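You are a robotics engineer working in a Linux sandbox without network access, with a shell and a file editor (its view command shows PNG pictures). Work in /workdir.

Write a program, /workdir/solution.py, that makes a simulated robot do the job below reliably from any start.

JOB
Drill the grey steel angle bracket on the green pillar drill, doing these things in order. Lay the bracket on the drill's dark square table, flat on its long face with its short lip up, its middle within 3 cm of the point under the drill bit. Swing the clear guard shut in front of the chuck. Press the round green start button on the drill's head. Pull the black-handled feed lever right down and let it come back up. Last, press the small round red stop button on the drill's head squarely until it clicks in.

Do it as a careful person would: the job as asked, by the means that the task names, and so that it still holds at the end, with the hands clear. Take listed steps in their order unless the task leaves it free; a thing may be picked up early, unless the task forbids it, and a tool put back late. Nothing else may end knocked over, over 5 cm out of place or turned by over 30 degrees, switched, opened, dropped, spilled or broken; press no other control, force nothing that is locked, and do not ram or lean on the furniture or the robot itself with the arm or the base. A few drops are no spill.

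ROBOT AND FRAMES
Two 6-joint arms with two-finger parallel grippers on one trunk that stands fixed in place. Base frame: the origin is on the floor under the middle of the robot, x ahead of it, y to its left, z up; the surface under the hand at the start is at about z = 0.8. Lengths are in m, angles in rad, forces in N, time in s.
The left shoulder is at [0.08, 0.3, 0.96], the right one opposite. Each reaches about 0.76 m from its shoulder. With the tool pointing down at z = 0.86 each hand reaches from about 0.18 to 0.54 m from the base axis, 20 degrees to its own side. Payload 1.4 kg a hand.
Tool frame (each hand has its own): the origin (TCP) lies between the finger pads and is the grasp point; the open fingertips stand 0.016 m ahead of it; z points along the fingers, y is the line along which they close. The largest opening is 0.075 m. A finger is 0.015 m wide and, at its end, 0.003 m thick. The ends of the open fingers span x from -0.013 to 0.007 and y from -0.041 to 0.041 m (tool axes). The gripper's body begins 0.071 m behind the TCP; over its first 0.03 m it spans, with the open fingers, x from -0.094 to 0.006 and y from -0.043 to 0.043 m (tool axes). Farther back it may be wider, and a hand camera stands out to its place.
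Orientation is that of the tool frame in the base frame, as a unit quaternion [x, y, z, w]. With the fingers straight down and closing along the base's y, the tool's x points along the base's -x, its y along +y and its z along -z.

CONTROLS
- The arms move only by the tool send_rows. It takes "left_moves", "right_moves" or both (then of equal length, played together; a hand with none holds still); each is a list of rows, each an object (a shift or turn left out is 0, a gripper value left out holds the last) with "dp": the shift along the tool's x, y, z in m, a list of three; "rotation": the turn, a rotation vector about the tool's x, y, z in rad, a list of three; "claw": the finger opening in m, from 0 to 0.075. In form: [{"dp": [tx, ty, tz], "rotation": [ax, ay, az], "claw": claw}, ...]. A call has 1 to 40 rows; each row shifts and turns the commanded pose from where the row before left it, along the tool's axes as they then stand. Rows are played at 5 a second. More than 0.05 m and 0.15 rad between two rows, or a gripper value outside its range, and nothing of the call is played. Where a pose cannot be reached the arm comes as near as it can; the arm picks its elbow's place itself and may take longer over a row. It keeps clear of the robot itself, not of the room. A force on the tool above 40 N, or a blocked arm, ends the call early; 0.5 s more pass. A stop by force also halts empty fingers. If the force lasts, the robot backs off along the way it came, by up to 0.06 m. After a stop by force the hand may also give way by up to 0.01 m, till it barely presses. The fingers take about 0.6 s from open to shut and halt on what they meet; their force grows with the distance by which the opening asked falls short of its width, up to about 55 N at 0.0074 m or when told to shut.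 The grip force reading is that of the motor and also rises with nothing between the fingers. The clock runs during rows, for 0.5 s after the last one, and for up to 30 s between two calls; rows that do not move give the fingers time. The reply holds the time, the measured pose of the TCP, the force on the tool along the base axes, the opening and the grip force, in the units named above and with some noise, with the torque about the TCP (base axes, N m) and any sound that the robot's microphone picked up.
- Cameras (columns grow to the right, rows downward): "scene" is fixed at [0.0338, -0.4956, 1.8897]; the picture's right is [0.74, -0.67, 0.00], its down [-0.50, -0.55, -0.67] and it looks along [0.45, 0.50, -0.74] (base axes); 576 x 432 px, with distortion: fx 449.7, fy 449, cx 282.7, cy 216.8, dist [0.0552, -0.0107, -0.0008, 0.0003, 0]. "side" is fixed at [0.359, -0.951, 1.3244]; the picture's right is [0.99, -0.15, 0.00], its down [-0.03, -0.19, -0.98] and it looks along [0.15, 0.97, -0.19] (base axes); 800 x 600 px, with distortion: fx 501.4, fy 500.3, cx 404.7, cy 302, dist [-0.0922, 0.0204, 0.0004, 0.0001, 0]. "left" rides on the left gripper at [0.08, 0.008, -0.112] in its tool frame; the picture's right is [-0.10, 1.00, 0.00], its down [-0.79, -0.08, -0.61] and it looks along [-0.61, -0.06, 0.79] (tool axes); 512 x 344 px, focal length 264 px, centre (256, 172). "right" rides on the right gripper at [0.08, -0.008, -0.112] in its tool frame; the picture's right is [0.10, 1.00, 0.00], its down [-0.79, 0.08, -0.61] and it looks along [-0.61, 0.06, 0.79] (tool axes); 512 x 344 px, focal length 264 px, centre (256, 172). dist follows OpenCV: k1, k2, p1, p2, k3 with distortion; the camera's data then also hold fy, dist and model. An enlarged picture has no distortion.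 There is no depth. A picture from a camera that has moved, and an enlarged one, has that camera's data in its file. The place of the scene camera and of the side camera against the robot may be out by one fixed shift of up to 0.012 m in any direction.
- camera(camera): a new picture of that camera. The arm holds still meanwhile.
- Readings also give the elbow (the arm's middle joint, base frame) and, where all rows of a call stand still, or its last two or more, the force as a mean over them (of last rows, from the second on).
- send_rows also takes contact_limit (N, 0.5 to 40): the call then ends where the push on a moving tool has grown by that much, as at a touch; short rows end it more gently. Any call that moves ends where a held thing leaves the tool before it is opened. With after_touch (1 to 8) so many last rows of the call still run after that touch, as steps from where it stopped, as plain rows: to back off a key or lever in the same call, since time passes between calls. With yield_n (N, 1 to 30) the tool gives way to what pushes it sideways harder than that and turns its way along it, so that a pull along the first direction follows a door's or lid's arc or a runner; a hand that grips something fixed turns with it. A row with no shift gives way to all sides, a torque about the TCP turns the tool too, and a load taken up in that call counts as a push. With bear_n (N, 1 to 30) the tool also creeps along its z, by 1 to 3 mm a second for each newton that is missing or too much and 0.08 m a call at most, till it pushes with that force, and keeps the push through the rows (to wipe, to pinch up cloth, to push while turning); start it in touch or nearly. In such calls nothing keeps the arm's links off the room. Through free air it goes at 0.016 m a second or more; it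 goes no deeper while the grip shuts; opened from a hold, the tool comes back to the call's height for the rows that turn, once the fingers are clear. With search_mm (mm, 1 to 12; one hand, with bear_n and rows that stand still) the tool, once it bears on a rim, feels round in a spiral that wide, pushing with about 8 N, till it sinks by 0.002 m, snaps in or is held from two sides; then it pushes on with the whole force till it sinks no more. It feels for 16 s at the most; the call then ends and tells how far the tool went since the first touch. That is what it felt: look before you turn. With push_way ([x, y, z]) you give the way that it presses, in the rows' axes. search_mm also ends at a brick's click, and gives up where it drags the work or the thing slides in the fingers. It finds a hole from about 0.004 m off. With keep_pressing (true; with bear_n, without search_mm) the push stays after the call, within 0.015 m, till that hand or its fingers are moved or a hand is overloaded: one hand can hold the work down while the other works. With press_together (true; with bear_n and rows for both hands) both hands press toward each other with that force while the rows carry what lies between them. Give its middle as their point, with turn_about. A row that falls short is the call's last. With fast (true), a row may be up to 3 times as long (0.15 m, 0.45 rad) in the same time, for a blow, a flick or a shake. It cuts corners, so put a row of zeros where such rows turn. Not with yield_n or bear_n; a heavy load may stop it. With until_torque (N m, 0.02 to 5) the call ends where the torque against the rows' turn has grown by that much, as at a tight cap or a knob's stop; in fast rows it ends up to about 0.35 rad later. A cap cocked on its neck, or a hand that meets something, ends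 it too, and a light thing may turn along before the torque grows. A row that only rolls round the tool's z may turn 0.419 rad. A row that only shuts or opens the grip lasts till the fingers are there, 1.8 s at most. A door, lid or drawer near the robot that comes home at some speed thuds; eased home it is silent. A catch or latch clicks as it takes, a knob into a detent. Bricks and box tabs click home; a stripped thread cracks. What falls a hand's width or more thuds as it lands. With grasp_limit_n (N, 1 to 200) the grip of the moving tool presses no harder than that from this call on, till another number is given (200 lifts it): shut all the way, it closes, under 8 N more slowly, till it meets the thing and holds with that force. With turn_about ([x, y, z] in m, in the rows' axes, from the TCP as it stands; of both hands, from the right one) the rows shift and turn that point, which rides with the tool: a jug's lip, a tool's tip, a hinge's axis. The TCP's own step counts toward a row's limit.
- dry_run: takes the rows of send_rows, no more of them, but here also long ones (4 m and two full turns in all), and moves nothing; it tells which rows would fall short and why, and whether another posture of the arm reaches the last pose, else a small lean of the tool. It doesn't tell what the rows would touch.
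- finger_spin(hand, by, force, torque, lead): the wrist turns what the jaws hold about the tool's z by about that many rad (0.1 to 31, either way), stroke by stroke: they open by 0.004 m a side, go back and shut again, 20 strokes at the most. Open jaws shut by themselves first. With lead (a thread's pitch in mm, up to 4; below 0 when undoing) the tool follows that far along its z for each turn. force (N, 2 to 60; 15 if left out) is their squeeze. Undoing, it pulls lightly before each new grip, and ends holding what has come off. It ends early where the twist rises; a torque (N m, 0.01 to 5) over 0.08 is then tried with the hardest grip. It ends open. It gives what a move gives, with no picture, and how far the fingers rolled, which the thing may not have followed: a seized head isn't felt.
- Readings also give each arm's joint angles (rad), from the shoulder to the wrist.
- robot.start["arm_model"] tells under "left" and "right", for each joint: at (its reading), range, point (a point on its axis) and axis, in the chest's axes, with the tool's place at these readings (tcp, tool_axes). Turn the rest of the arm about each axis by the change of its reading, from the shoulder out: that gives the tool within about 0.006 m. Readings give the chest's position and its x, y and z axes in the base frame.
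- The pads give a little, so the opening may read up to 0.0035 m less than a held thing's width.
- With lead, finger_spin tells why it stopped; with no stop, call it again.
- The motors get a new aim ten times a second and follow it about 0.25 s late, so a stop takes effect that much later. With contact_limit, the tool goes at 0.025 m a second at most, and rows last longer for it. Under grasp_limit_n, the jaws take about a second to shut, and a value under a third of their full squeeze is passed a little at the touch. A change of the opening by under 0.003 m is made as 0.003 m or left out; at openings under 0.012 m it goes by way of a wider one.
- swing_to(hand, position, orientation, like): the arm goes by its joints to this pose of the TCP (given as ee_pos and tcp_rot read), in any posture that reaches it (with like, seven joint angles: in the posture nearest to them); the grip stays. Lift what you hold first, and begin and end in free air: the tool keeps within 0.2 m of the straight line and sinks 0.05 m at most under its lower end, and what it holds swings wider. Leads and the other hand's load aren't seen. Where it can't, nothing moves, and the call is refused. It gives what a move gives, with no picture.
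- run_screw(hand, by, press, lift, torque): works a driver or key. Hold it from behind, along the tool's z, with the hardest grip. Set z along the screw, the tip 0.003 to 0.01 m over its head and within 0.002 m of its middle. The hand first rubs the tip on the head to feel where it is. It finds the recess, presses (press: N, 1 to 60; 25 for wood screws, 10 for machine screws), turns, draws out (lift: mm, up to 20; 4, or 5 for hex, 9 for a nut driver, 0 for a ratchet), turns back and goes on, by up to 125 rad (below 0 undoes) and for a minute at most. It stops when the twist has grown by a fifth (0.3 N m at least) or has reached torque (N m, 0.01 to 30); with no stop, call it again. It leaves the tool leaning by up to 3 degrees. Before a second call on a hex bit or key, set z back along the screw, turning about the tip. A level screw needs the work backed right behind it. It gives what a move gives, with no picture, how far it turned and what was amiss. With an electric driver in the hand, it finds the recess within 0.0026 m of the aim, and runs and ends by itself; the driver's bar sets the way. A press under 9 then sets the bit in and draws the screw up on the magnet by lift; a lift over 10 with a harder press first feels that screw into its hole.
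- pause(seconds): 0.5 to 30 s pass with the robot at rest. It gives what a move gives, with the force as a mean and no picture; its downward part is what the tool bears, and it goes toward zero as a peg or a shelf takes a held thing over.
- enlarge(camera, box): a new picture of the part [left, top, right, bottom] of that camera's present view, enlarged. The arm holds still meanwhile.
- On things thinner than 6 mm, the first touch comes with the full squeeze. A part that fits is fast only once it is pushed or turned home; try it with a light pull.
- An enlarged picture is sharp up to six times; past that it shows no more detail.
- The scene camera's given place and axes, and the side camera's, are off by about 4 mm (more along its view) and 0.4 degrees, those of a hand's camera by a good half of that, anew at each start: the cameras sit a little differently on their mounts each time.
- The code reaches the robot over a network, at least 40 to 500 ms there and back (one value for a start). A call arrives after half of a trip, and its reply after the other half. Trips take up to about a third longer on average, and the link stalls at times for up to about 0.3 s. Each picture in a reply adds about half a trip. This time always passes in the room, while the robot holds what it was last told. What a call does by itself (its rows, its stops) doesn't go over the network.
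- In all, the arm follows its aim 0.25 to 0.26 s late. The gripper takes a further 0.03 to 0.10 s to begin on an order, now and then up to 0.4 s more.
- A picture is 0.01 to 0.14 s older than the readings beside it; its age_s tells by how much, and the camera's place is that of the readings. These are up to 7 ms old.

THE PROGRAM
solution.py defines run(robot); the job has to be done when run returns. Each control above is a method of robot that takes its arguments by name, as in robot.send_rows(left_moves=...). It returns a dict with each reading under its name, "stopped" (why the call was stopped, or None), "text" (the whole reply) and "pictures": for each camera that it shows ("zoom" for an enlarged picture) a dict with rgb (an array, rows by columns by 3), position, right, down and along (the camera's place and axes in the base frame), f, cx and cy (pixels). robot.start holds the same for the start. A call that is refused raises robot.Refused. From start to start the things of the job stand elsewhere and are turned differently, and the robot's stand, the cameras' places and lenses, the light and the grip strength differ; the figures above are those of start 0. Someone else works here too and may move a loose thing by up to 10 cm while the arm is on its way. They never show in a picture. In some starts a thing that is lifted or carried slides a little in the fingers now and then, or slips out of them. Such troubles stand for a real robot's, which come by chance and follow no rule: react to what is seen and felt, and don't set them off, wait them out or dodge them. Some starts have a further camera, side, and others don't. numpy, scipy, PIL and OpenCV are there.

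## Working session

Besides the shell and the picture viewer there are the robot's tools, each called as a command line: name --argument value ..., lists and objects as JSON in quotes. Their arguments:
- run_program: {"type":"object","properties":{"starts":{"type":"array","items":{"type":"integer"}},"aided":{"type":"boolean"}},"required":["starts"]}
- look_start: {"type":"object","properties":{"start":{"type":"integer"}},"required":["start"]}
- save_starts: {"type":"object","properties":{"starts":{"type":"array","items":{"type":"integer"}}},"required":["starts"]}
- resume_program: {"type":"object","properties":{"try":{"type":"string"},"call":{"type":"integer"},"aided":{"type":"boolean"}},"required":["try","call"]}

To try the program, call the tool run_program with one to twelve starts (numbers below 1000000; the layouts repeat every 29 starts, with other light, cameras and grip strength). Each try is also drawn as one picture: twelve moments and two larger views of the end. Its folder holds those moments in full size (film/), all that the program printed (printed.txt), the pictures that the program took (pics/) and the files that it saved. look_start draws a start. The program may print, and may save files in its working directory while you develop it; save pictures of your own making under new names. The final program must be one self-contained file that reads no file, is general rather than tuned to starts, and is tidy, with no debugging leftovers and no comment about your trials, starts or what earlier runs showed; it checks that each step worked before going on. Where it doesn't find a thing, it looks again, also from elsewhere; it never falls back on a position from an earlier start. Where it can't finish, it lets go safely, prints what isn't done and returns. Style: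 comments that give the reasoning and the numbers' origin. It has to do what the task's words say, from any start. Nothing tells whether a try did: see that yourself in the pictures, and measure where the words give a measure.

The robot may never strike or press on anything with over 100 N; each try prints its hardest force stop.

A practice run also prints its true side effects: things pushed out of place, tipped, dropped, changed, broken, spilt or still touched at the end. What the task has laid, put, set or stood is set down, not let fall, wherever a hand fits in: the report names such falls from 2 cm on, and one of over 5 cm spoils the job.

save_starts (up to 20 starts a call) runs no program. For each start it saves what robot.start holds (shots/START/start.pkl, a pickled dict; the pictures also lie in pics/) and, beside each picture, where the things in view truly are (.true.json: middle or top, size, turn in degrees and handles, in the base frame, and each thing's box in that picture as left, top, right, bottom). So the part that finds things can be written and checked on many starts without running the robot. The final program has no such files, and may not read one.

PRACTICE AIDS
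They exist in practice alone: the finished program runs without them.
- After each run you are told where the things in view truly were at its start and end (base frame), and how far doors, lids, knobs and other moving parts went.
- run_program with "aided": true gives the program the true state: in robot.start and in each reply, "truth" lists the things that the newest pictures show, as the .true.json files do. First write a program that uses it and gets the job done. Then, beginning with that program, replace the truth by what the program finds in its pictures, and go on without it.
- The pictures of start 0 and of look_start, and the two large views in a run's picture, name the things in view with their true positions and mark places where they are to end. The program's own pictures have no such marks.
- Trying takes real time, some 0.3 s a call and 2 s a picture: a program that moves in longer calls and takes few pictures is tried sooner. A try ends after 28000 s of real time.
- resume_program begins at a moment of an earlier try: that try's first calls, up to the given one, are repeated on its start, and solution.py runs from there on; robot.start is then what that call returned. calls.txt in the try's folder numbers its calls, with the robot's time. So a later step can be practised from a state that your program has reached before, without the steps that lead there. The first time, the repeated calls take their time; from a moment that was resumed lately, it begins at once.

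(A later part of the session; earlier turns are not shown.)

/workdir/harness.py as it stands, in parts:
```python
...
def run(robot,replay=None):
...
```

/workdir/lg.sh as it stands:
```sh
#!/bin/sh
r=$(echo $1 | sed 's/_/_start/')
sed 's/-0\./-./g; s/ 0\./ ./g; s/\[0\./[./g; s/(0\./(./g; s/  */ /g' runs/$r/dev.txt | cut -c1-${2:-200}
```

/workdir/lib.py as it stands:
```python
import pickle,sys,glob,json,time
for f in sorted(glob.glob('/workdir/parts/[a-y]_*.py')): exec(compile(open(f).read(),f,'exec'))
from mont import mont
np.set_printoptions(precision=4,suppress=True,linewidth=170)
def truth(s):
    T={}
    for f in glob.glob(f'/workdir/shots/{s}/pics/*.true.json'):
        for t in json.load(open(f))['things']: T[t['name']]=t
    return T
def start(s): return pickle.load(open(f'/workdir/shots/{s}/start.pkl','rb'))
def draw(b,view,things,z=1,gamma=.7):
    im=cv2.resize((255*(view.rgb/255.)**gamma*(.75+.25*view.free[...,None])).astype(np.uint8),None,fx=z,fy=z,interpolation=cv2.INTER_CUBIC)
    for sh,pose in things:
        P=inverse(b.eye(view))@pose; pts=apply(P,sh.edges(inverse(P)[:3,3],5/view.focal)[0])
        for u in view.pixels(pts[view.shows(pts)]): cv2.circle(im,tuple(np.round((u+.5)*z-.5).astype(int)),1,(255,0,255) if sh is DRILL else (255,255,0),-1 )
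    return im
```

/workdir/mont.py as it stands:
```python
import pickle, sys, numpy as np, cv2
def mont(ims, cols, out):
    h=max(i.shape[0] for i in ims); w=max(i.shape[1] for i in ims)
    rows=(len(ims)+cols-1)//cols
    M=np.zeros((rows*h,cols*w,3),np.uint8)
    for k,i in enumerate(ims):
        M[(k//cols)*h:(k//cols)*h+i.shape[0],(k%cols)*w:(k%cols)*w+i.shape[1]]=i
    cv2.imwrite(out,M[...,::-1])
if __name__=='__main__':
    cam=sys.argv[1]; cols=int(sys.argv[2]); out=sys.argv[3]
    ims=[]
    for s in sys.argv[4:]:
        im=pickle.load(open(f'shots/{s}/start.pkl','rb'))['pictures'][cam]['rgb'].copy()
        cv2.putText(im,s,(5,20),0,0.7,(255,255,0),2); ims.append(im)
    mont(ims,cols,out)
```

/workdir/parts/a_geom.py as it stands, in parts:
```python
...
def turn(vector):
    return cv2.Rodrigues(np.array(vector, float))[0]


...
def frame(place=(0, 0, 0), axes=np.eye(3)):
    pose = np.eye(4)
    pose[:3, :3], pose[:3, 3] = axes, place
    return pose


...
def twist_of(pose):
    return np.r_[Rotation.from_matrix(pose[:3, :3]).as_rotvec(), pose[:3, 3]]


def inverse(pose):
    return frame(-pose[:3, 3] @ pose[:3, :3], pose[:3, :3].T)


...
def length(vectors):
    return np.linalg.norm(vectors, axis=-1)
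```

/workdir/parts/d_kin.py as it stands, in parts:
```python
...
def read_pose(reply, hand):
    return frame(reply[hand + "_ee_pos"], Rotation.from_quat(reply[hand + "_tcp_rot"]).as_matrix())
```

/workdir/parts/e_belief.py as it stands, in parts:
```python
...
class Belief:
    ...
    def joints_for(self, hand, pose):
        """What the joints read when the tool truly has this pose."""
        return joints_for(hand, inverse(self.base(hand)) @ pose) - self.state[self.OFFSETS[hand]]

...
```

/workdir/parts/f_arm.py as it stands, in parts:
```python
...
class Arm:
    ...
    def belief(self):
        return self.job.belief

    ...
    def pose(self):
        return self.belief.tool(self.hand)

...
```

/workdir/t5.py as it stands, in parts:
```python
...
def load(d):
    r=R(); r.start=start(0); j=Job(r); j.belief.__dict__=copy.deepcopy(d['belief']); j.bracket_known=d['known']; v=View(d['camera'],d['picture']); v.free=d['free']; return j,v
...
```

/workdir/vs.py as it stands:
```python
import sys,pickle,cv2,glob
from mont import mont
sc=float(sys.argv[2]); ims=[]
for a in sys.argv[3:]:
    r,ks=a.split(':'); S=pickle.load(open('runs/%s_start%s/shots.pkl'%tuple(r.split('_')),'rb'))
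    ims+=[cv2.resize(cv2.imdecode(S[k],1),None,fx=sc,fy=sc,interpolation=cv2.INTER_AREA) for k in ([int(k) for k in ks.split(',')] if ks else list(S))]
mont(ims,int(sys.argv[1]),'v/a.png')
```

```bash
cd /workdir && cat > cl.py <<'E'
import sys,pickle
from lib import *
L=pickle.load(open('runs/%s_start%s/calls.pkl'%tuple(sys.argv[1].split('_')),'rb')); h=sys.argv[2]
for i in range(int(sys.argv[3]),min(int(sys.argv[4])+1,len(L))):
    n,k,o=L[i]; m=k.get(h+'_moves'); 
    if n=='send_rows' and m is None: continue
    if n in('camera','enlarge'): print(i,n); continue
    T=read_pose(o,h); q=joints_for(h,T)
    print(i,n[:4],len(m or []),[r['claw'] for r in m or [] if 'claw' in r] or '',k.get('grasp_limit_n',''),T[:3,3].round(4),q.round(2),'w%.4f g%.0f'%(o[h+'_gripper_width'],o[h+'_grip_force']),o[h+'_force'],(o['stopped'] or '')[:60])
E
python3 cl.py 021_12 right 148 157; python3 cl.py 021_3 right 138 150; python3 cl.py 021_3 right 160 176;  python3 cl.py 021_28 right 14 27
```

```text
148 send 2 [0] 200 [ 0.4881 -0.028   1.2398] [ 0.7   0.04  1.54 -0.03 -0.44  0.02] w0.0000 g39 [1.1, -0.2, 0.6] 
149 send 19   [0.5457 0.0169 1.2596] [ 0.7   0.28  1.41 -0.21 -0.67  1.57] w0.0000 g39 [-4.3, -3.8, -2.7] 
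150 camera
151 send 3   [0.5446 0.016  1.2458] [ 0.7   0.28  1.5  -0.32 -0.68  1.56] w0.0000 g39 [3.5, 4.8, 1.2] 
152 send 4   [0.5608 0.0129 1.2565] [ 0.67  0.32  1.38 -0.21 -0.65  1.58] w0.0000 g39 [-3.8, -1.7, -2.1] 
153 send 5   [0.5817 0.0202 1.2363] [ 0.65  0.4   1.3  -0.16 -0.63  1.59] w0.0000 g40 [-4.1, -1.9, -2.5] 
154 send 3   [0.5934 0.0212 1.236 ] [ 0.64  0.45  1.24 -0.14 -0.61  1.59] w0.0000 g39 [-5.1, -2.4, -2.5] 
155 send 2   [0.5933 0.0209 1.2365] [ 0.64  0.45  1.23 -0.13 -0.61  1.59] w0.0000 g39 [-1.0, -0.6, -1.1] 
156 send 2   [0.5935 0.0217 1.2363] [ 0.64  0.45  1.22 -0.12 -0.61  1.59] w0.0000 g39 [-9.2, -6.1, -5.0] 
157 send 2   [0.5934 0.0217 1.2367] [ 0.64  0.45  1.22 -0.12 -0.61  1.59] w0.0000 g39 [-3.5, -2.4, -1.4] 
138 camera
139 send 7   [ 0.4863 -0.0641  1.3238] [ 0.66 -0.02  1.72 -0.66 -0.41 -0.2 ] w0.0745 g0 [-0.5, 0.5, 2.6] 
140 camera
141 send 2 [0.055] 200 [ 0.4868 -0.0641  1.3236] [ 0.66 -0.01  1.73 -0.67 -0.41 -0.2 ] w0.0547 g0 [-0.5, 1.0, 2.4] 
142 send 3   [ 0.497  -0.0636  1.3284] [ 0.64  0.02  1.67 -0.65 -0.39 -0.2 ] w0.0547 g0 [-3.7, -1.0, -2.8] 
143 send 3   [ 0.5095 -0.0605  1.335 ] [ 0.63  0.07  1.6  -0.62 -0.39 -0.19] w0.0547 g0 [-3.5, -0.5, -2.8] 
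144 send 3   [ 0.5222 -0.0568  1.3382] [ 0.61  0.12  1.53 -0.59 -0.36 -0.18] w0.0547 g0 [-4.8, -2.7, -3.2] 
145 send 3   [ 0.5342 -0.0569  1.3431] [ 0.59  0.16  1.45 -0.53 -0.35 -0.17] w0.0547 g0 [-4.2, -1.6, -2.7] 
146 send 3   [ 0.5465 -0.0535  1.348 ] [ 0.58  0.21  1.36 -0.5  -0.34 -0.16] w0.0547 g0 [-4.1, -1.0, -3.0] 
147 send 3   [ 0.5567 -0.0513  1.3532] [ 0.58  0.26  1.29 -0.49 -0.34 -0.16] w0.0547 g0 [-4.8, -2.0, -3.7] 
148 send 9 [0] 14 [ 0.5563 -0.0475  1.3534] [ 0.58  0.26  1.28 -0.47 -0.32 -0.16] w0.0384 g12 [-6.1, -2.4, -2.9] 
149 send 2 [0.075] 200 [ 0.5556 -0.0477  1.3541] [ 0.58  0.26  1.28 -0.47 -0.32 -0.15] w0.0751 g0 [-0.2, 0.4, -0.2] 
150 send 8   [ 0.4902 -0.0598  1.3162] [ 0.65 -0.01  1.73 -0.65 -0.38 -0.19] w0.0751 g0 [3.4, 1.9, 2.4] 
160 send 3   [ 0.5099 -0.0605  1.3356] [ 0.62  0.07  1.59 -0.61 -0.38 -0.18] w0.0551 g0 [-3.7, -1.9, -2.4] 
161 send 3   [ 0.5241 -0.0567  1.338 ] [ 0.61  0.12  1.52 -0.58 -0.35 -0.18] w0.0551 g0 [-3.6, -1.0, -4.0] 
162 send 3   [ 0.536  -0.0556  1.3447] [ 0.59  0.17  1.43 -0.53 -0.35 -0.17] w0.0551 g0 [-4.0, -2.0, -2.8] 
163 send 3   [ 0.5469 -0.0539  1.3488] [ 0.58  0.21  1.36 -0.51 -0.34 -0.16] w0.0551 g0 [-4.1, -2.1, -1.4] 
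164 send 3   [ 0.5572 -0.0523  1.3532] [ 0.57  0.26  1.28 -0.45 -0.33 -0.16] w0.0547 g0 [-6.8, -3.2, -4.8] 
165 send 9 [0] 14 [ 0.5563 -0.0479  1.3533] [ 0.58  0.26  1.27 -0.44 -0.32 -0.15] w0.0377 g12 [-7.8, -4.3, -3.9] 
166 send 1  14 [ 0.5537 -0.0492  1.3321] [ 0.58  0.23  1.38 -0.51 -0.35 -0.17] w0.0299 g13 [3.8, 2.6, 1.5] 
167 send 1  14 [ 0.5422 -0.0495  1.3212] [ 0.6   0.18  1.49 -0.58 -0.35 -0.16] w0.0292 g11 [10.9, 5.0, 4.9] 
168 send 1  14 [ 0.5327 -0.0496  1.3087] [ 0.61  0.14  1.58 -0.63 -0.36 -0.17] w0.0292 g11 [5.6, 0.5, 3.5] 
169 send 1  14 [ 0.5247 -0.0496  1.2969] [ 0.62  0.12  1.66 -0.69 -0.36 -0.19] w0.0292 g10 [5.9, 1.9, 3.1] 
170 send 1  14 [ 0.518  -0.0499  1.2846] [ 0.63  0.09  1.74 -0.74 -0.37 -0.2 ] w0.0296 g12 [9.8, 4.9, 5.3] 
171 send 1  14 [ 0.5132 -0.0498  1.273 ] [ 0.64  0.08  1.79 -0.78 -0.37 -0.2 ] w0.0296 g11 [7.3, 3.8, 4.1] 
172 send 1  14 [ 0.5088 -0.0495  1.2606] [ 0.65  0.08  1.85 -0.85 -0.39 -0.21] w0.0296 g11 [7.6, 3.8, 5.6] 
173 send 1  14 [ 0.5061 -0.0495  1.2499] [ 0.65  0.07  1.9  -0.9  -0.39 -0.21] w0.0296 g12 [7.7, 5.3, 5.8] 
174 send 1  14 [ 0.5041 -0.0491  1.2397] [ 0.66  0.07  1.94 -0.92 -0.4  -0.21] w0.0296 g12 [5.0, 3.4, 4.7] 
175 send 1  14 [ 0.5091 -0.0507  1.1979] [ 0.66  0.09  2.   -0.89 -0.43 -0.19] w0.0109 g0 [1.2, 1.7, 2.0] stopped in row 1 (right hand): the held thing left the tool;
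176 send 2 [0.075] 200 [ 0.5089 -0.0505  1.1981] [ 0.66  0.09  2.   -0.89 -0.42 -0.19] w0.0751 g0 [0.1, 0.7, -0.8] 
14 send 2 [0] 200 [ 0.6354 -0.0366  0.8634] [0.34 0.93 1.21 0.25 0.08 1.54] w0.0000 g44 [4.1, 1.3, -1.0] 
15 send 4   [ 0.6449 -0.0321  0.8608] [0.34 0.97 1.15 0.26 0.07 1.54] w0.0000 g45 [-7.7, -2.2, 1.1] 
16 send 4   [ 0.6572 -0.027   0.8512] [0.34 1.05 1.05 0.28 0.07 1.54] w0.0000 g45 [-7.3, -2.9, 1.0] 
17 send 3   [ 0.6671 -0.0221  0.8428] [0.35 1.12 0.94 0.32 0.07 1.54] w0.0000 g44 [-11.7, -5.4, 1.3] 
18 send 3   [ 0.6779 -0.0194  0.8359] [0.35 1.19 0.81 0.37 0.06 1.55] w0.0000 g45 [-4.9, -1.7, 0.9] 
19 send 3   [ 0.6778 -0.0194  0.8269] [0.35 1.21 0.81 0.36 0.07 1.55] w0.0000 g44 [-5.7, -3.0, 1.3] 
20 send 3   [ 0.6779 -0.019   0.8127] [0.35 1.24 0.81 0.34 0.06 1.55] w0.0000 g45 [-6.7, -2.1, 1.9] 
21 send 5   [ 0.674  -0.0224  0.7984] [0.34 1.25 0.84 0.31 0.07 1.54] w0.0000 g44 [-13.4, -4.7, 6.1] 
22 send 3   [ 0.6862 -0.0211  0.7957] [0.34 1.36 0.61 0.44 0.08 1.53] w0.0000 g44 [8.5, 2.8, 3.4] 
23 send 5   [ 0.6821 -0.0284  0.7692] [0.32 1.48 0.44 0.56 0.11 1.53] w0.0000 g44 [1.0, -2.4, 10.5] 
24 send 3   [ 0.701  -0.0227  0.7974] [0.32 1.43 0.5  0.43 0.11 1.54] w0.0000 g44 [-12.3, -4.5, 7.3] 
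25 send 6   [ 0.6975 -0.0212  0.7995] [0.33 1.4  0.56 0.41 0.1  1.54] w0.0000 g44 [-2.1, -0.2, -0.7] 
26 send 3   [ 0.6898 -0.026   0.8105] [0.33 1.38 0.52 0.53 0.08 1.54] w0.0000 g44 [6.6, 1.9, -2.2] 
27 send 2 [0.075] 200 [ 0.6954 -0.0243  0.8292] [0.33 1.36 0.5  0.53 0.08 1.54] w0.0747 g0 [3.0, 1.8, -0.2] 
```

```bash
cd /workdir && python3 vs.py 3 0.8 021_12:13,30,58 021_1:65 021_3:140 021_28:13
```

```text
(no output)
```

View /workdir/v/a.png

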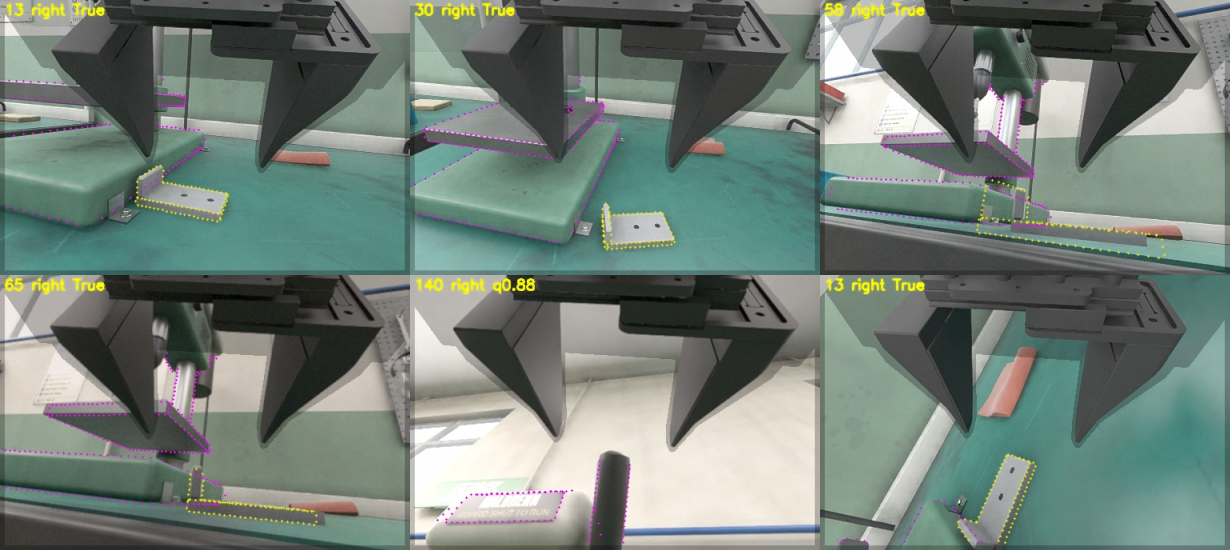

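```bash
cd /workdir && cat > t8.py <<'E'
from lib import *
for d in sorted(glob.glob('runs/0[12]*_start*')):
    try: L=pickle.load(open(d+'/calls.pkl','rb'))
    except: continue
    for i,(n,k,o) in enumerate(L):
        for h in HANDS:
            m=k.get(h+'_moves')
            if m and m[0].get('claw')==0 and k.get('grasp_limit_n',200)<200:
                T0=read_pose(L[i-1][2],h) if 'camera' not in L[i-1][0] else None; T=read_pose(o,h)
                print(d[5:],i,h[0],len(m),k['grasp_limit_n'],'p%.0f'%np.degrees(np.arccos(-T[2,2])),((T-T0)[:3,3]*1000).round(1),[round(L[i+a][2][h+'_gripper_width']*1000,1) for a in range(-1,4)],[round(L[i+a][2][h+'_grip_force']) for a in range(3)])
E
python3 t8.py; ./lg.sh 021_1 400 | grep -E 'lev '; grep -i -A12 '"drill feed lever"' shots/3/pics/*side.true.json | head -5; python3 -c "
from lib import *
print(truth(3)['drill feed lever'])"
```

```text
010_start6 51 r 2 22 p100 [0.6 0.  1.9] [59.4, 29.1, 29.1, 29.1, 29.4] [22, 23, 23]
011_start6 107 r 2 8 p100 [0.  0.4 0. ] [59.9, 29.4, 29.4, 29.4, 29.4] [6, 6, 7]
011_start6 135 r 2 12 p91 [ 1.9  0.8 -2.8] [59.9, 29.4, 29.4, 29.4, 29.4] [12, 12, 13]
011_start6 169 r 2 20 p91 [1.1 1.  0.2] [59.9, 29.1, 29.1, 29.1, 29.4] [17, 18, 17]
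012_start6 105 r 2 10 p100 [0.1 0.1 1.3] [59.9, 29.1, 31.1, 31.4, 31.4] [11, 13, 13]
012_start6 134 r 2 10 p91 [ 0.4  0.1 -0.1] [59.9, 31.1, 31.1, 31.4, 31.6] [12, 12, 12]
013_start6 106 r 2 12 p92 [0.  1.1 0.7] [59.9, 29.1, 29.4, 29.4, 29.4] [11, 10, 11]
014_start10 118 r 2 12 p92 [ 1.   0.7 -3.9] [74.5, 29.4, 29.4, 29.4, 29.4] [13, 13, 14]
014_start17 126 r 2 12 p110 [-0.2  1.2  0.3] [74.5, 29.3, 29.3, 29.3, 29.3] [15, 13, 13]
015_start1 187 r 2 14 p118 [-0.6  4.4  0. ] [75.1, 38.3, 74.5, 75.1, 75.1] [11, 0, 0]
015_start1 203 r 2 14 p118 [-0.9  4.2  0.4] [75.1, 36.7, 29.4, 29.4, 29.4] [13, 17, 16]
015_start1 230 r 2 14 p118 [-0.9  5.9 -0.2] [75.1, 42.9, 74.5, 74.8, 74.8] [12, 0, 0]
015_start24 117 r 2 14 p117 [-1.8  6.   2. ] [74.4, 38.9, 74.9, 74.9, 74.9] [11, 0, 0]
015_start24 133 r 2 14 p118 [-1.4  5.7  0.9] [74.9, 39.7, 74.6, 74.6, 74.6] [9, 0, 0]
015_start24 149 r 2 14 p117 [-0.9  6.  -0.4] [74.6, 39.8, 74.9, 74.9, 74.9] [12, 0, 0]
021_start1 181 r 9 14 p118 [-0.8  2.3  0.5] [54.8, 32.7, 29.4, 29.4, 29.4] [9, 16, 16]
021_start3 148 r 9 14 p117 [-0.4  3.8  0.2] [54.7, 38.4, 75.1, 75.1, 75.1] [12, 0, 0]
021_start3 165 r 9 14 p116 [-0.9  4.4  0.1] [54.7, 37.7, 29.9, 29.2, 29.2] [12, 13, 11]
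021_start3 196 r 9 14 p116 [-1.   5.8  0.2] [54.7, 40.8, 73.8, 74.8, 74.8] [15, 0, 0]
 lev 5/1:2 9/5:2 13/10:2 17/14:3 21/18:3 25/22:3 29/25:4 32/28:4 35/31:5 37/33:6 40/36:6 43/39:7 48/43:8 52/48:8 57/53:8 64/59:8 73/69:8 80/76:6 84/80:6 85/80:6 86/80:7 87/80:9 73/67:3 67/60:3 62/56:3 58/51:2 52/45:2 46/39:2
{"time_s": 0.0, "things": [{"name": "engine bracket", "centre": [0.754, -0.18, 0.815], "size": [0.09, 0.05, 0.03], "yaw": 90.0, "tilt": 0, "foot_top_z": [0.8, 0.83], "box": [506, 447, 536, 479]}, {"name": "drill table", "top": [0.65, 0.05, 0.92], "size": [0.024, 0.024], "yaw": -90.0}, {"name": "chuck guard", "centre": [0.633, 0.167, 1.076], "handles": [[0.584, 0.199, 1.1]], "moves": "turns", "axis": [0.0, 0.0, -1.0], "pivot": [0.675, 0.106, 1.1], "now": 90.0, "shut_open": [0.0, 100.0], "box": [429, 279, 459, 322]}, {"name": "pillar drill start button", "centre": [0.576, 0.078, 1.25], "handles": [[0.571, 0.078, 1.25]], "moves": "slides", "axis": [1.0, 0.0, 0.0], "now": -0.0, "shut_open": [0.0, 0.004], "box": [434, 244, 439, 254]}, {"name": "drill feed lever", "centre": [0.591, -0.039, 1.305], "handles": [[0.57, -0.044, 1.327]], "moves": "turns", "axis": [0.0, -1.0, 0.0], "pivot": [0.67, -0.023, 1.22], "now": -0.0, "shut_open": [0.0, 100.0], "box": [423, 216, 488, 282]}, {"name": "pillar drill stop button", "centre": [0.576, 0.022, 1.25], "handles": [[0.571, 0.022, 1.25]], "moves": "slides", "axis": [1.0, 0.0, 0.0], "now": -0.0, "shut_open": [0.0, 0.004], "box": [436, 252, 441, 261]}, {"name": "wire wheel start button", "centre": [0.581, -0.56, 0.86], "handles": [[0.576, -0.56, 0.86]], "moves": "slides", "axis": [1.0, 0.0, 0.0], "now": -0.0, "shut_open": [0.0, 0.004], "box": [466, 563, 473, 576]}, {"name": "hand tools drawer", "centre": [0.603, -0.15, 0.659], "handles":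 [[0.387, -0.15, 0.68]], "moves": "slides", "axis": [-1.0, 0.0, 0.0], "now": 0.0, "shut_open": [0.0, 0.359], "box": [360, 490, 373, 528]}, {"name": "drill chuck", "centre": [0.65, 0.05, 1.069], "moves": "turns", "axis": [0.0, 0.0, 1.0], "pivot": [0.65, 0.05, 1.07], "now": 0.0, "shut_open": [0.0, 360.0], "box": [458, 310, 475, 351]}, {"name": "pressed parts bin", "centre": [0.67, 0.62, 0.84], "size": [0.2, 0.28, 0.08], "yaw": -90.0, "tilt": 0, "foot_top_z": [0.8, 0.88], "box": [402, 291, 496, 340]}, {"name": "drill quill", "centre": [0.65, 0.05, 1.143], "moves": "slides", "axis": [0.0, 0.0, -1.0], "now": -0.0, "shut_open": [0.0, 0.08], "box": [459, 295, 476, 312]}]}
{'name': 'drill feed lever', 'centre': [0.591, -0.039, 1.305], 'handles': [[0.57, -0.044, 1.327]], 'moves': 'turns', 'axis': [0.0, -1.0, 0.0], 'pivot': [0.67, -0.023, 1.22], 'now': -0.0, 'shut_open': [0.0, 100.0]}
```

```bash
cd /workdir && cat rp.py; cat > t8.py <<'E'
import harness, lib
from lib import *
L=pickle.load(open('runs/021_start12/calls.pkl','rb'))[:158]
mv=Arm.move
def move(a,pose,*x,**k):
    mv(a,pose,*x,**k); n=len(a.job.robot.log)-1
    if n>148: print(n,pose[:3,3],((a.pose-pose)[:3,3]*1000).round(1),'trim',a.trim.round(3),'cmd-q',(joints_for(a.hand,a.command)-a.belief.joints[a.hand]).round(3),a.belief.state[34:40].round(3))
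Arm.move=move
harness.run(None,L)
E
OMP_NUM_THREADS=1 python3 t8.py 2>&1 | tail -14
```

```text
import sys,pickle,harness
r='runs/%s_start%s'%tuple(sys.argv[1].split('_'))
harness.run(None,pickle.load(open(r+'/calls.pkl','rb')))
pickle.dump(harness.DATA,open(r+'/spots.pkl','wb')); print(len(harness.DATA))
Trying again: the bracket has been moved
151 [-0.1367  0.0213  0.3264] [-11.6  -2.6 -13.7] trim [0. 0. 0. 0. 0. 0.] cmd-q [-0.015  0.047 -0.151  0.145  0.018  0.014] [ 0.01   0.004  0.001  0.043 -0.039 -0.004]
152 [-0.1248  0.0222  0.3277] [-7.4 -6.5 -4.3] trim [-0.012  0.04  -0.08   0.08   0.016  0.012] cmd-q [-0.014  0.084 -0.18   0.161  0.026  0.011] [ 0.01   0.004  0.001  0.043 -0.039 -0.004]
153 [-0.1129  0.0231  0.329 ] [  1.1  -0.1 -25.8] trim [-0.014  0.078 -0.08   0.08   0.024  0.012] cmd-q [-0.014  0.088 -0.188  0.166  0.028  0.007] [ 0.01   0.004  0.001  0.043 -0.039 -0.004]
154 [-0.101   0.024   0.3303] [  0.9   0.1 -27.5] trim [-0.014  0.08  -0.08   0.08   0.028  0.007] cmd-q [-0.012  0.099 -0.214  0.191  0.024  0.01 ] [ 0.01   0.004  0.001  0.043 -0.039 -0.004]
155 [-0.101   0.024   0.3303] [  0.8  -0.2 -27. ] trim [-0.013  0.08  -0.08   0.08   0.025  0.009] cmd-q [-0.011  0.099 -0.21   0.184  0.023  0.01 ] [ 0.01   0.004  0.001  0.043 -0.039 -0.004]
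156 [-0.101   0.024   0.3303] [  0.9   0.6 -27.2] trim [-0.011  0.08  -0.08   0.08   0.023  0.01 ] cmd-q [-0.011  0.096 -0.2    0.172  0.022  0.011] [ 0.01   0.004  0.001  0.043 -0.039 -0.004]
157 [-0.101   0.024   0.3303] [  0.8   0.6 -26.8] trim [-0.011  0.08  -0.08   0.08   0.022  0.011] cmd-q [-0.01   0.096 -0.202  0.176  0.02   0.011] [ 0.01   0.004  0.001  0.043 -0.039 -0.004]
Trying again: something is in the way of the right hand
['f_arm.py", line 171, in grip', 'f_arm.py", line 143, in play', "AttributeError: 'NoneType' object has no attribute 'send_rows'"]
calls 158 t 304.8 cpu 16
```

```bash
cd /workdir && python3 - <<'E'
import pickle
L=pickle.load(open('runs/021_start12/calls.pkl','rb'))
for i in (91,149,151,153):
    print(i,[l for l in L[i][2]['text'].split('\n') if not l.startswith(('left','chest'))])
print(L[151][1]); print(L[153][1])
L=pickle.load(open('runs/021_start28/calls.pkl','rb'))
for i in (22,23):
    print(i,[l for l in L[i][2]['text'].split('\n') if not l.startswith(('left','chest'))])
E
```

```text
91 ['time: 164.3', 'right_ee_pos: [0.6479, 0.0447, 0.9582]', 'right_tcp_rot: [0.011, 0.836, 0.02, 0.548]', 'right_force: [0.6, 0.5, -0.6]', 'right_mean force: [-0.02, 0.24, -0.02]', 'right_torque: [-0.01, -0.05, -0.01]', 'right_gripper_width: 0.0356', 'right_grip_force: 0.1', 'right_joint angles: [0.642, 1.047, 0.0, 0.735, 0.279, 2.133, 0.326]', 'right_elbow: [0.259, -0.1509, 1.0922]', 'right hand out of reach, approached as far as the arm can: row 1 (row 1: the arm is stretched; short by 0.0 m and 0.052 rad)', "right joints allow a turn about the tool's z of: [1.745, -2.269]"]
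149 ['time: 294.2', 'right_ee_pos: [0.5457, 0.0169, 1.2596]', 'right_tcp_rot: [0.489, 0.48, 0.533, 0.497]', 'right_force: [-4.3, -3.8, -2.7]', 'right_torque: [-0.07, 0.01, 0.05]', 'right_gripper_width: 0.0', 'right_grip_force: 39.0', 'right_joint angles: [0.698, 0.284, 0.0, 1.414, -0.206, 2.243, 1.566]', 'right_elbow: [0.1319, -0.2389, 1.213]', "right joints allow a turn about the tool's z of: [0.349, -3.491]"]
151 ['time: 296.2', 'right_ee_pos: [0.5446, 0.016, 1.2458]', 'right_tcp_rot: [0.487, 0.47, 0.539, 0.501]', 'right_force: [3.5, 4.8, 1.2]', 'right_torque: [-0.01, 0.08, 0.03]', 'right_gripper_width: 0.0', 'right_grip_force: 39.2', 'right_joint angles: [0.7, 0.278, 0.0, 1.503, -0.314, 2.25, 1.559]', 'right_elbow: [0.131, -0.2409, 1.2142]', "right joints allow a turn about the tool's z of: [0.349, -3.491]"]
153 ['time: 299.6', 'right_ee_pos: [0.5817, 0.0202, 1.2363]', 'right_tcp_rot: [0.498, 0.491, 0.519, 0.492]', 'right_force: [-4.1, -1.9, -2.5]', 'right_torque: [0.01, -0.05, -0.05]', 'right_gripper_width: 0.0', 'right_grip_force: 39.5', 'right_joint angles: [0.654, 0.405, 0.0, 1.302, -0.164, 2.204, 1.588]', 'right_elbow: [0.158, -0.225, 1.2031]', "right joints allow a turn about the tool's z of: [0.349, -3.491]"]
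{'right_moves': [{'dp': [-0.002298057416801433, -0.00210436957585336, -0.0035140442563614815], 'rotation': [-0.0163047203593456, -0.0013163941721567912, 0.005299033988232427]}, {'dp': [-0.0025615965309651392, -0.0021804510971927815, -0.003844000286075011], 'rotation': [-0.01624230736133429, -0.0014363431546913664, 0.005366812994563297]}, {}]}
{'right_moves': [{'dp': [0.0015983549283390408, -0.005418047456307251, 0.0051298131821306825], 'rotation': [0.010293773939324874, 0.0013708102849315233, -0.006180627751819174]}, {'dp': [0.0015661728869889174, -0.005452015803313337, 0.005182234783548956], 'rotation': [0.010369187972678473, 0.001356249266457166, -0.0060779700203632304]}, {'dp': [0.0014998126456342332, -0.00550359524765609, 0.005187160509404265], 'rotation': [0.010443750304553034, 0.0013421928584907922, -0.005974714850488964]}, {'dp': [0.0014334438797517952, -0.00555465608596184, 0.005191094735585433], 'rotation': [0.01051745391219556, 0.0013286443534068063, -0.005870875633858677]}, {}]}
22 ['time: 80.6', 'right_ee_pos: [0.6862, -0.0211, 0.7957]', 'right_tcp_rot: [0.515, 0.779, 0.308, 0.181]', 'right_force: [8.5, 2.8, 3.4]', 'right_torque: [-0.05, -0.04, -0.08]', 'right_gripper_width: 0.0', 'right_grip_force: 44.3', 'right_joint angles: [0.335, 1.365, 0.0, 0.609, 0.442, 1.491, 1.532]', 'right_elbow: [0.3231, -0.2079, 1.014]', "right joints allow a turn about the tool's z of: [0.524, -0.349]"]
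23 ['time: 82.4', 'right_ee_pos: [0.6821, -0.0284, 0.7692]', 'right_tcp_rot: [0.522, 0.788, 0.289, 0.154]', 'right_force: [1.0, -2.4, 10.5]', 'right_torque: [-0.04, -0.05, -0.06]', 'right_gripper_width: 0.0', 'right_grip_force: 43.7', 'right_joint angles: [0.321, 1.487, 0.0, 0.429, 0.565, 1.463, 1.529]', 'right_elbow: [0.3291, -0.2109, 0.982]', "right joints allow a turn about the tool's z of: [0.524, 0.0]"]
```

```bash
cd /workdir && cat > cq.py <<'E'
import sys,pickle
from lib import *
L=pickle.load(open('runs/%s_start%s/calls.pkl'%tuple(sys.argv[1].split('_')),'rb')); h=sys.argv[2]
C=read_pose(L[0][2],h)
for i,(n,k,o) in enumerate(L):
    m=k.get(h+'_moves')
    if n=='swing_to' and k['hand']==h: C=frame(k['position'],Rotation.from_quat(k['orientation']).as_matrix())
    if not m: continue
    lo=9
    for r in m: C=C@frame(r.get('dp',(0,0,0)),turn(r.get('rotation',(0,0,0)))); lo=min(lo,joints_for(h,C)[2])
    if o['stopped']: C=read_pose(o,h)
    if any(int(a.split('-')[0])<=i<=int(a.split('-')[-1]) for a in sys.argv[3:]):
        T=read_pose(o,h); print(i,len(m),'cmd',joints_for(h,C).round(2),'lo %.2f'%lo,'q-cmd',(joints_for(h,T)-joints_for(h,C)).round(3),((T-C)[:3,3]*1000).round(),'R' if 'out of reach' in o['text'] else '')
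E
python3 cq.py 021_12 right 83-94 144-149; python3 cq.py 021_28 right 18-27; grep -h "out of reach" runs/0*/dev.txt | wc -l;  grep "out of reach" runs/0*/dev.txt | cut -c1-60
```

```text
83 3 cmd [ 0.65  0.98  0.77  0.26 -0.58  0.32] lo 0.77 q-cmd [ 0.003 -0.004  0.029  0.015  0.009  0.005] [ -6.   0. -13.] 
84 3 cmd [ 0.64  1.06  0.64  0.32 -0.57  0.32] lo 0.64 q-cmd [0.003 0.    0.021 0.018 0.009 0.005] [ -5.   0. -13.] 
85 3 cmd [ 0.64  1.06  0.69  0.28 -0.57  0.32] lo 0.67 q-cmd [ 0.002  0.009 -0.017  0.053  0.009  0.007] [-5.  0. -8.] 
86 2 cmd [ 0.64  1.05  0.73  0.24 -0.57  0.32] lo 0.73 q-cmd [ 0.003  0.021 -0.032  0.036 -0.001  0.002] [-2.  1. -6.] 
87 2 cmd [ 0.64  1.04  0.75  0.25 -0.56  0.32] lo 0.75 q-cmd [ 0.002  0.029 -0.042  0.018 -0.009  0.001] [ 2.  2. -4.] 
88 2 cmd [ 0.64  1.03  0.76  0.27 -0.55  0.32] lo 0.76 q-cmd [ 0.003  0.02  -0.022 -0.005 -0.011 -0.002] [ 2.  2. -2.] 
89 5 cmd [ 0.64  1.05  0.79  0.29 -0.54  0.33] lo 0.77 q-cmd [ 0.003  0.    -0.047 -0.026 -0.02  -0.007] [ 8.  5. 25.] 
90 3 cmd [ 0.64  1.06  0.75  0.3  -0.55  0.33] lo 0.75 q-cmd [ 0.002 -0.008 -0.019 -0.022 -0.013  0.   ] [ 5.  3. 17.] 
91 2 cmd [ 0.64  1.06  0.75  0.3  -0.55  0.33] lo 0.75 q-cmd [ 0.003 -0.009 -0.019 -0.024 -0.015 -0.001] [ 5.  3. 18.] R
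92 7 cmd [ 0.7   0.81  1.04  0.28 -0.6   0.37] lo 0.80 q-cmd [ 0.004 -0.023  0.118 -0.126 -0.014 -0.006] [ -2.  -1. -14.] 
93 33 cmd [-0.68 -0.51  2.02  0.65  0.6  -0.38] lo 1.14 q-cmd [-0.06  -0.077  0.166 -0.12   0.065  0.019] [-10.  -1. -24.] 
144 2 cmd [-0.71 -0.53  2.03  0.66  0.63 -0.4 ] lo 2.03 q-cmd [-0.066 -0.076  0.167 -0.11   0.073  0.015] [-11.  -0. -27.] 
146 24 cmd [ 0.69  0.13  1.35  0.13 -0.41  0.04] lo 1.35 q-cmd [ 0.012 -0.096  0.203 -0.15  -0.019 -0.017] [-14.  -9. -14.] 
148 2 cmd [ 0.69  0.13  1.35  0.13 -0.41  0.04] lo 1.35 q-cmd [ 0.013 -0.092  0.194 -0.16  -0.024 -0.016] [-13.  -8. -10.] 
149 19 cmd [ 0.68  0.37  1.24 -0.06 -0.65  1.59] lo 1.24 q-cmd [ 0.015 -0.083  0.176 -0.147 -0.016 -0.02 ] [-18.  -7.  -4.] 
18 3 cmd [0.35 1.22 0.79 0.38 0.06 1.55] lo 0.79 q-cmd [-0.002 -0.021  0.021 -0.011  0.004 -0.005] [-0. -1.  7.] 
19 3 cmd [0.35 1.23 0.81 0.35 0.06 1.55] lo 0.80 q-cmd [-0.002 -0.015  0.002  0.007  0.007 -0.006] [-0. -0.  8.] 
20 3 cmd [0.35 1.25 0.83 0.31 0.06 1.55] lo 0.82 q-cmd [-0.002 -0.005 -0.019  0.031  0.003 -0.004] [ 0. -1.  6.] 
21 5 cmd [0.35 1.28 0.86 0.34 0.05 1.54] lo 0.84 q-cmd [-0.005 -0.036 -0.014 -0.026  0.015  0.006] [14.  4. 33.] 
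22 3 cmd [0.33 1.39 0.65 0.43 0.07 1.53] lo 0.65 q-cmd [ 0.001 -0.022 -0.036  0.007  0.012  0.006] [ 9.  6. 28.] 
23 5 cmd [0.32 1.51 0.49 0.55 0.07 1.52] lo 0.49 q-cmd [ 0.001 -0.024 -0.054  0.014  0.042  0.005] [10. 11. 36.] 
24 3 cmd [0.32 1.5  0.49 0.51 0.05 1.53] lo 0.49 q-cmd [ 0.005 -0.07   0.013 -0.079  0.058  0.013] [18. 19. 56.] 
25 6 cmd [0.33 1.41 0.54 0.43 0.08 1.53] lo 0.50 q-cmd [-0.003 -0.013  0.026 -0.022  0.017  0.004] [-0.  1.  2.] 
26 3 cmd [0.33 1.37 0.49 0.55 0.08 1.53] lo 0.49 q-cmd [-0.003  0.007  0.031 -0.02   0.004  0.001] [ -3.  -2. -14.] 
27 2 cmd [0.33 1.37 0.49 0.55 0.08 1.53] lo 0.49 q-cmd [-0.003 -0.008  0.008 -0.015  0.003  0.001] [ 3. -1.  5.] 
1
runs/021_start12/dev.txt:   ! 91 ['right hand out of reach, 
```

```bash
cd /workdir && cat > t8.py <<'E'
from lib import *
for d in ['021_start1','021_start3','021_start12','014_start10','014_start17']:
  L=pickle.load(open('runs/'+d+'/calls.pkl','rb'))
  for h in HANDS:
    C=read_pose(L[0][2],h); o_=[]; w=.075
    for i,(n,k,o) in enumerate(L):
        m=k.get(h+'_moves')
        if n=='swing_to' and k['hand']==h: C=frame(k['position'],Rotation.from_quat(k['orientation']).as_matrix()); o_.append('%d:SWING'%i)
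        if not m: continue
        for r in m: C=C@frame(r.get('dp',(0,0,0)),turn(r.get('rotation',(0,0,0))))
        if o['stopped']: C=read_pose(o,h); o_.append('STOP')
        T=read_pose(o,h); e='%s%s'%(((T-C)[:3,3]*1000).round().astype(int),(1000*twist_of(T@inverse(C))[:3]).round().astype(int))
        if m[0].get('claw',0)>.01 and .003<w<.034: o_.append('%d:OPEN %s'%(i,e))
        w=o[h+'_gripper_width']
        if len(m)>9 and length(C[:3,3]-(SHOULDER[h]*(1,1.4,1)+(.27,0,.14)))<.04: o_.append('%d:rest %s'%(i,e))
    print(d,h[0],*[' '.join(x.split()) for x in o_],sep='\n   ')
E
python3 t8.py
```

```text
021_start1
   r
   2:rest [0 1 1][ 7 12 0]
   3:SWING
   98:OPEN [ 3 2 15][ 18 -32 -5]
   100:rest [ 5 -1 3][-4 -3 0]
   131:rest [0 2 1][ 5 12 -3]
   STOP
   211:OPEN [-1 1 0][ 0 -1 0]
   213:SWING
   234:rest [ 3 -1 1][-8 -5 0]
021_start1
   l
   5:rest [ 0 0 -1][-4 7 7]
   6:SWING
   126:OPEN [ 3 -2 13][-17 -32 0]
   128:rest [3 3 2][ 5 -3 5]
   153:rest [3 1 3][10 -6 2]
021_start3
   r
   2:rest [1 0 1][ 6 9 -3]
   3:SWING
   66:OPEN [ 5 6 16][ 36 -38 3]
   92:OPEN [ 1 3 12][ 18 -19 -2]
   96:rest [1 0 0][ 2 11 -6]
   STOP
   176:OPEN [0 0 0][1 0 2]
   178:SWING
   202:rest [ 4 -2 3][-7 -7 -6]
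021_start3
   l
   5:rest [ 0 -1 -1][-1 9 6]
   6:SWING
   135:rest [2 1 1][ 4 -1 5]
   217:rest [3 3 1][ 7 -6 6]
021_start12
   r
   2:rest [ 0 1 -1][ 6 12 1]
   3:SWING
   91:OPEN [ 5 3 18][ 24 -46 -10]
   93:rest [-10 -1 -24][ 23 -46 -13]
   122:rest [-11 -1 -26][ 34 -39 -17]
   190:rest [-10 -2 -22][ 24 -48 -11]
021_start12
   l
   5:rest [-1 0 0][-3 4 1]
   6:SWING
   117:OPEN [ 3 -3 14][-16 -27 -2]
   119:rest [3 0 2][ 6 -4 7]
   145:rest [3 1 2][ 5 -4 3]
014_start10
   r
   2:rest [1 1 1][ 1 9 -2]
   3:SWING
   24:rest [ 0 -1 0][ 7 6 -7]
   34:rest [-1 2 -5][10 14 -5]
   66:rest [1 0 0][ 8 14 -5]
   STOP
   150:OPEN [0 0 0][ 0 1 -3]
   152:SWING
   170:rest [2 0 1][-12 -4 -6]
014_start10
   l
   5:rest [0 2 0][-7 7 8]
   6:SWING
   31:rest [3 3 1][3 0 3]
   61:OPEN [ 3 -3 12][-16 -28 1]
   63:rest [2 2 1][ 2 -6 9]
   STOP
   78:SWING
   94:rest [2 1 5][ 8 -3 5]
014_start17
   r
   2:rest [ 1 1 -1][ 6 12 -3]
   3:SWING
   38:OPEN [ 6 2 10][ 8 -29 1]
   40:rest [ 3 -1 2][-2 -8 -8]
   50:rest [1 1 2][3 8 1]
   82:rest [-1 -1 0][ 3 6 -3]
   STOP
   156:OPEN [ 0 1 -2][-2 4 1]
   158:SWING
   176:rest [ 2 -1 2][-3 -6 0]
014_start17
   l
   5:rest [-1 -1 1][-6 4 3]
   6:SWING
   47:rest [ 2 -1 2][3 5 3]
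   77:OPEN [2 0 9][ -8 -21 -2]
   79:rest [3 0 2][ 8 -3 -1]
   114:rest [0 0 0][ 8 -5 -3]
```

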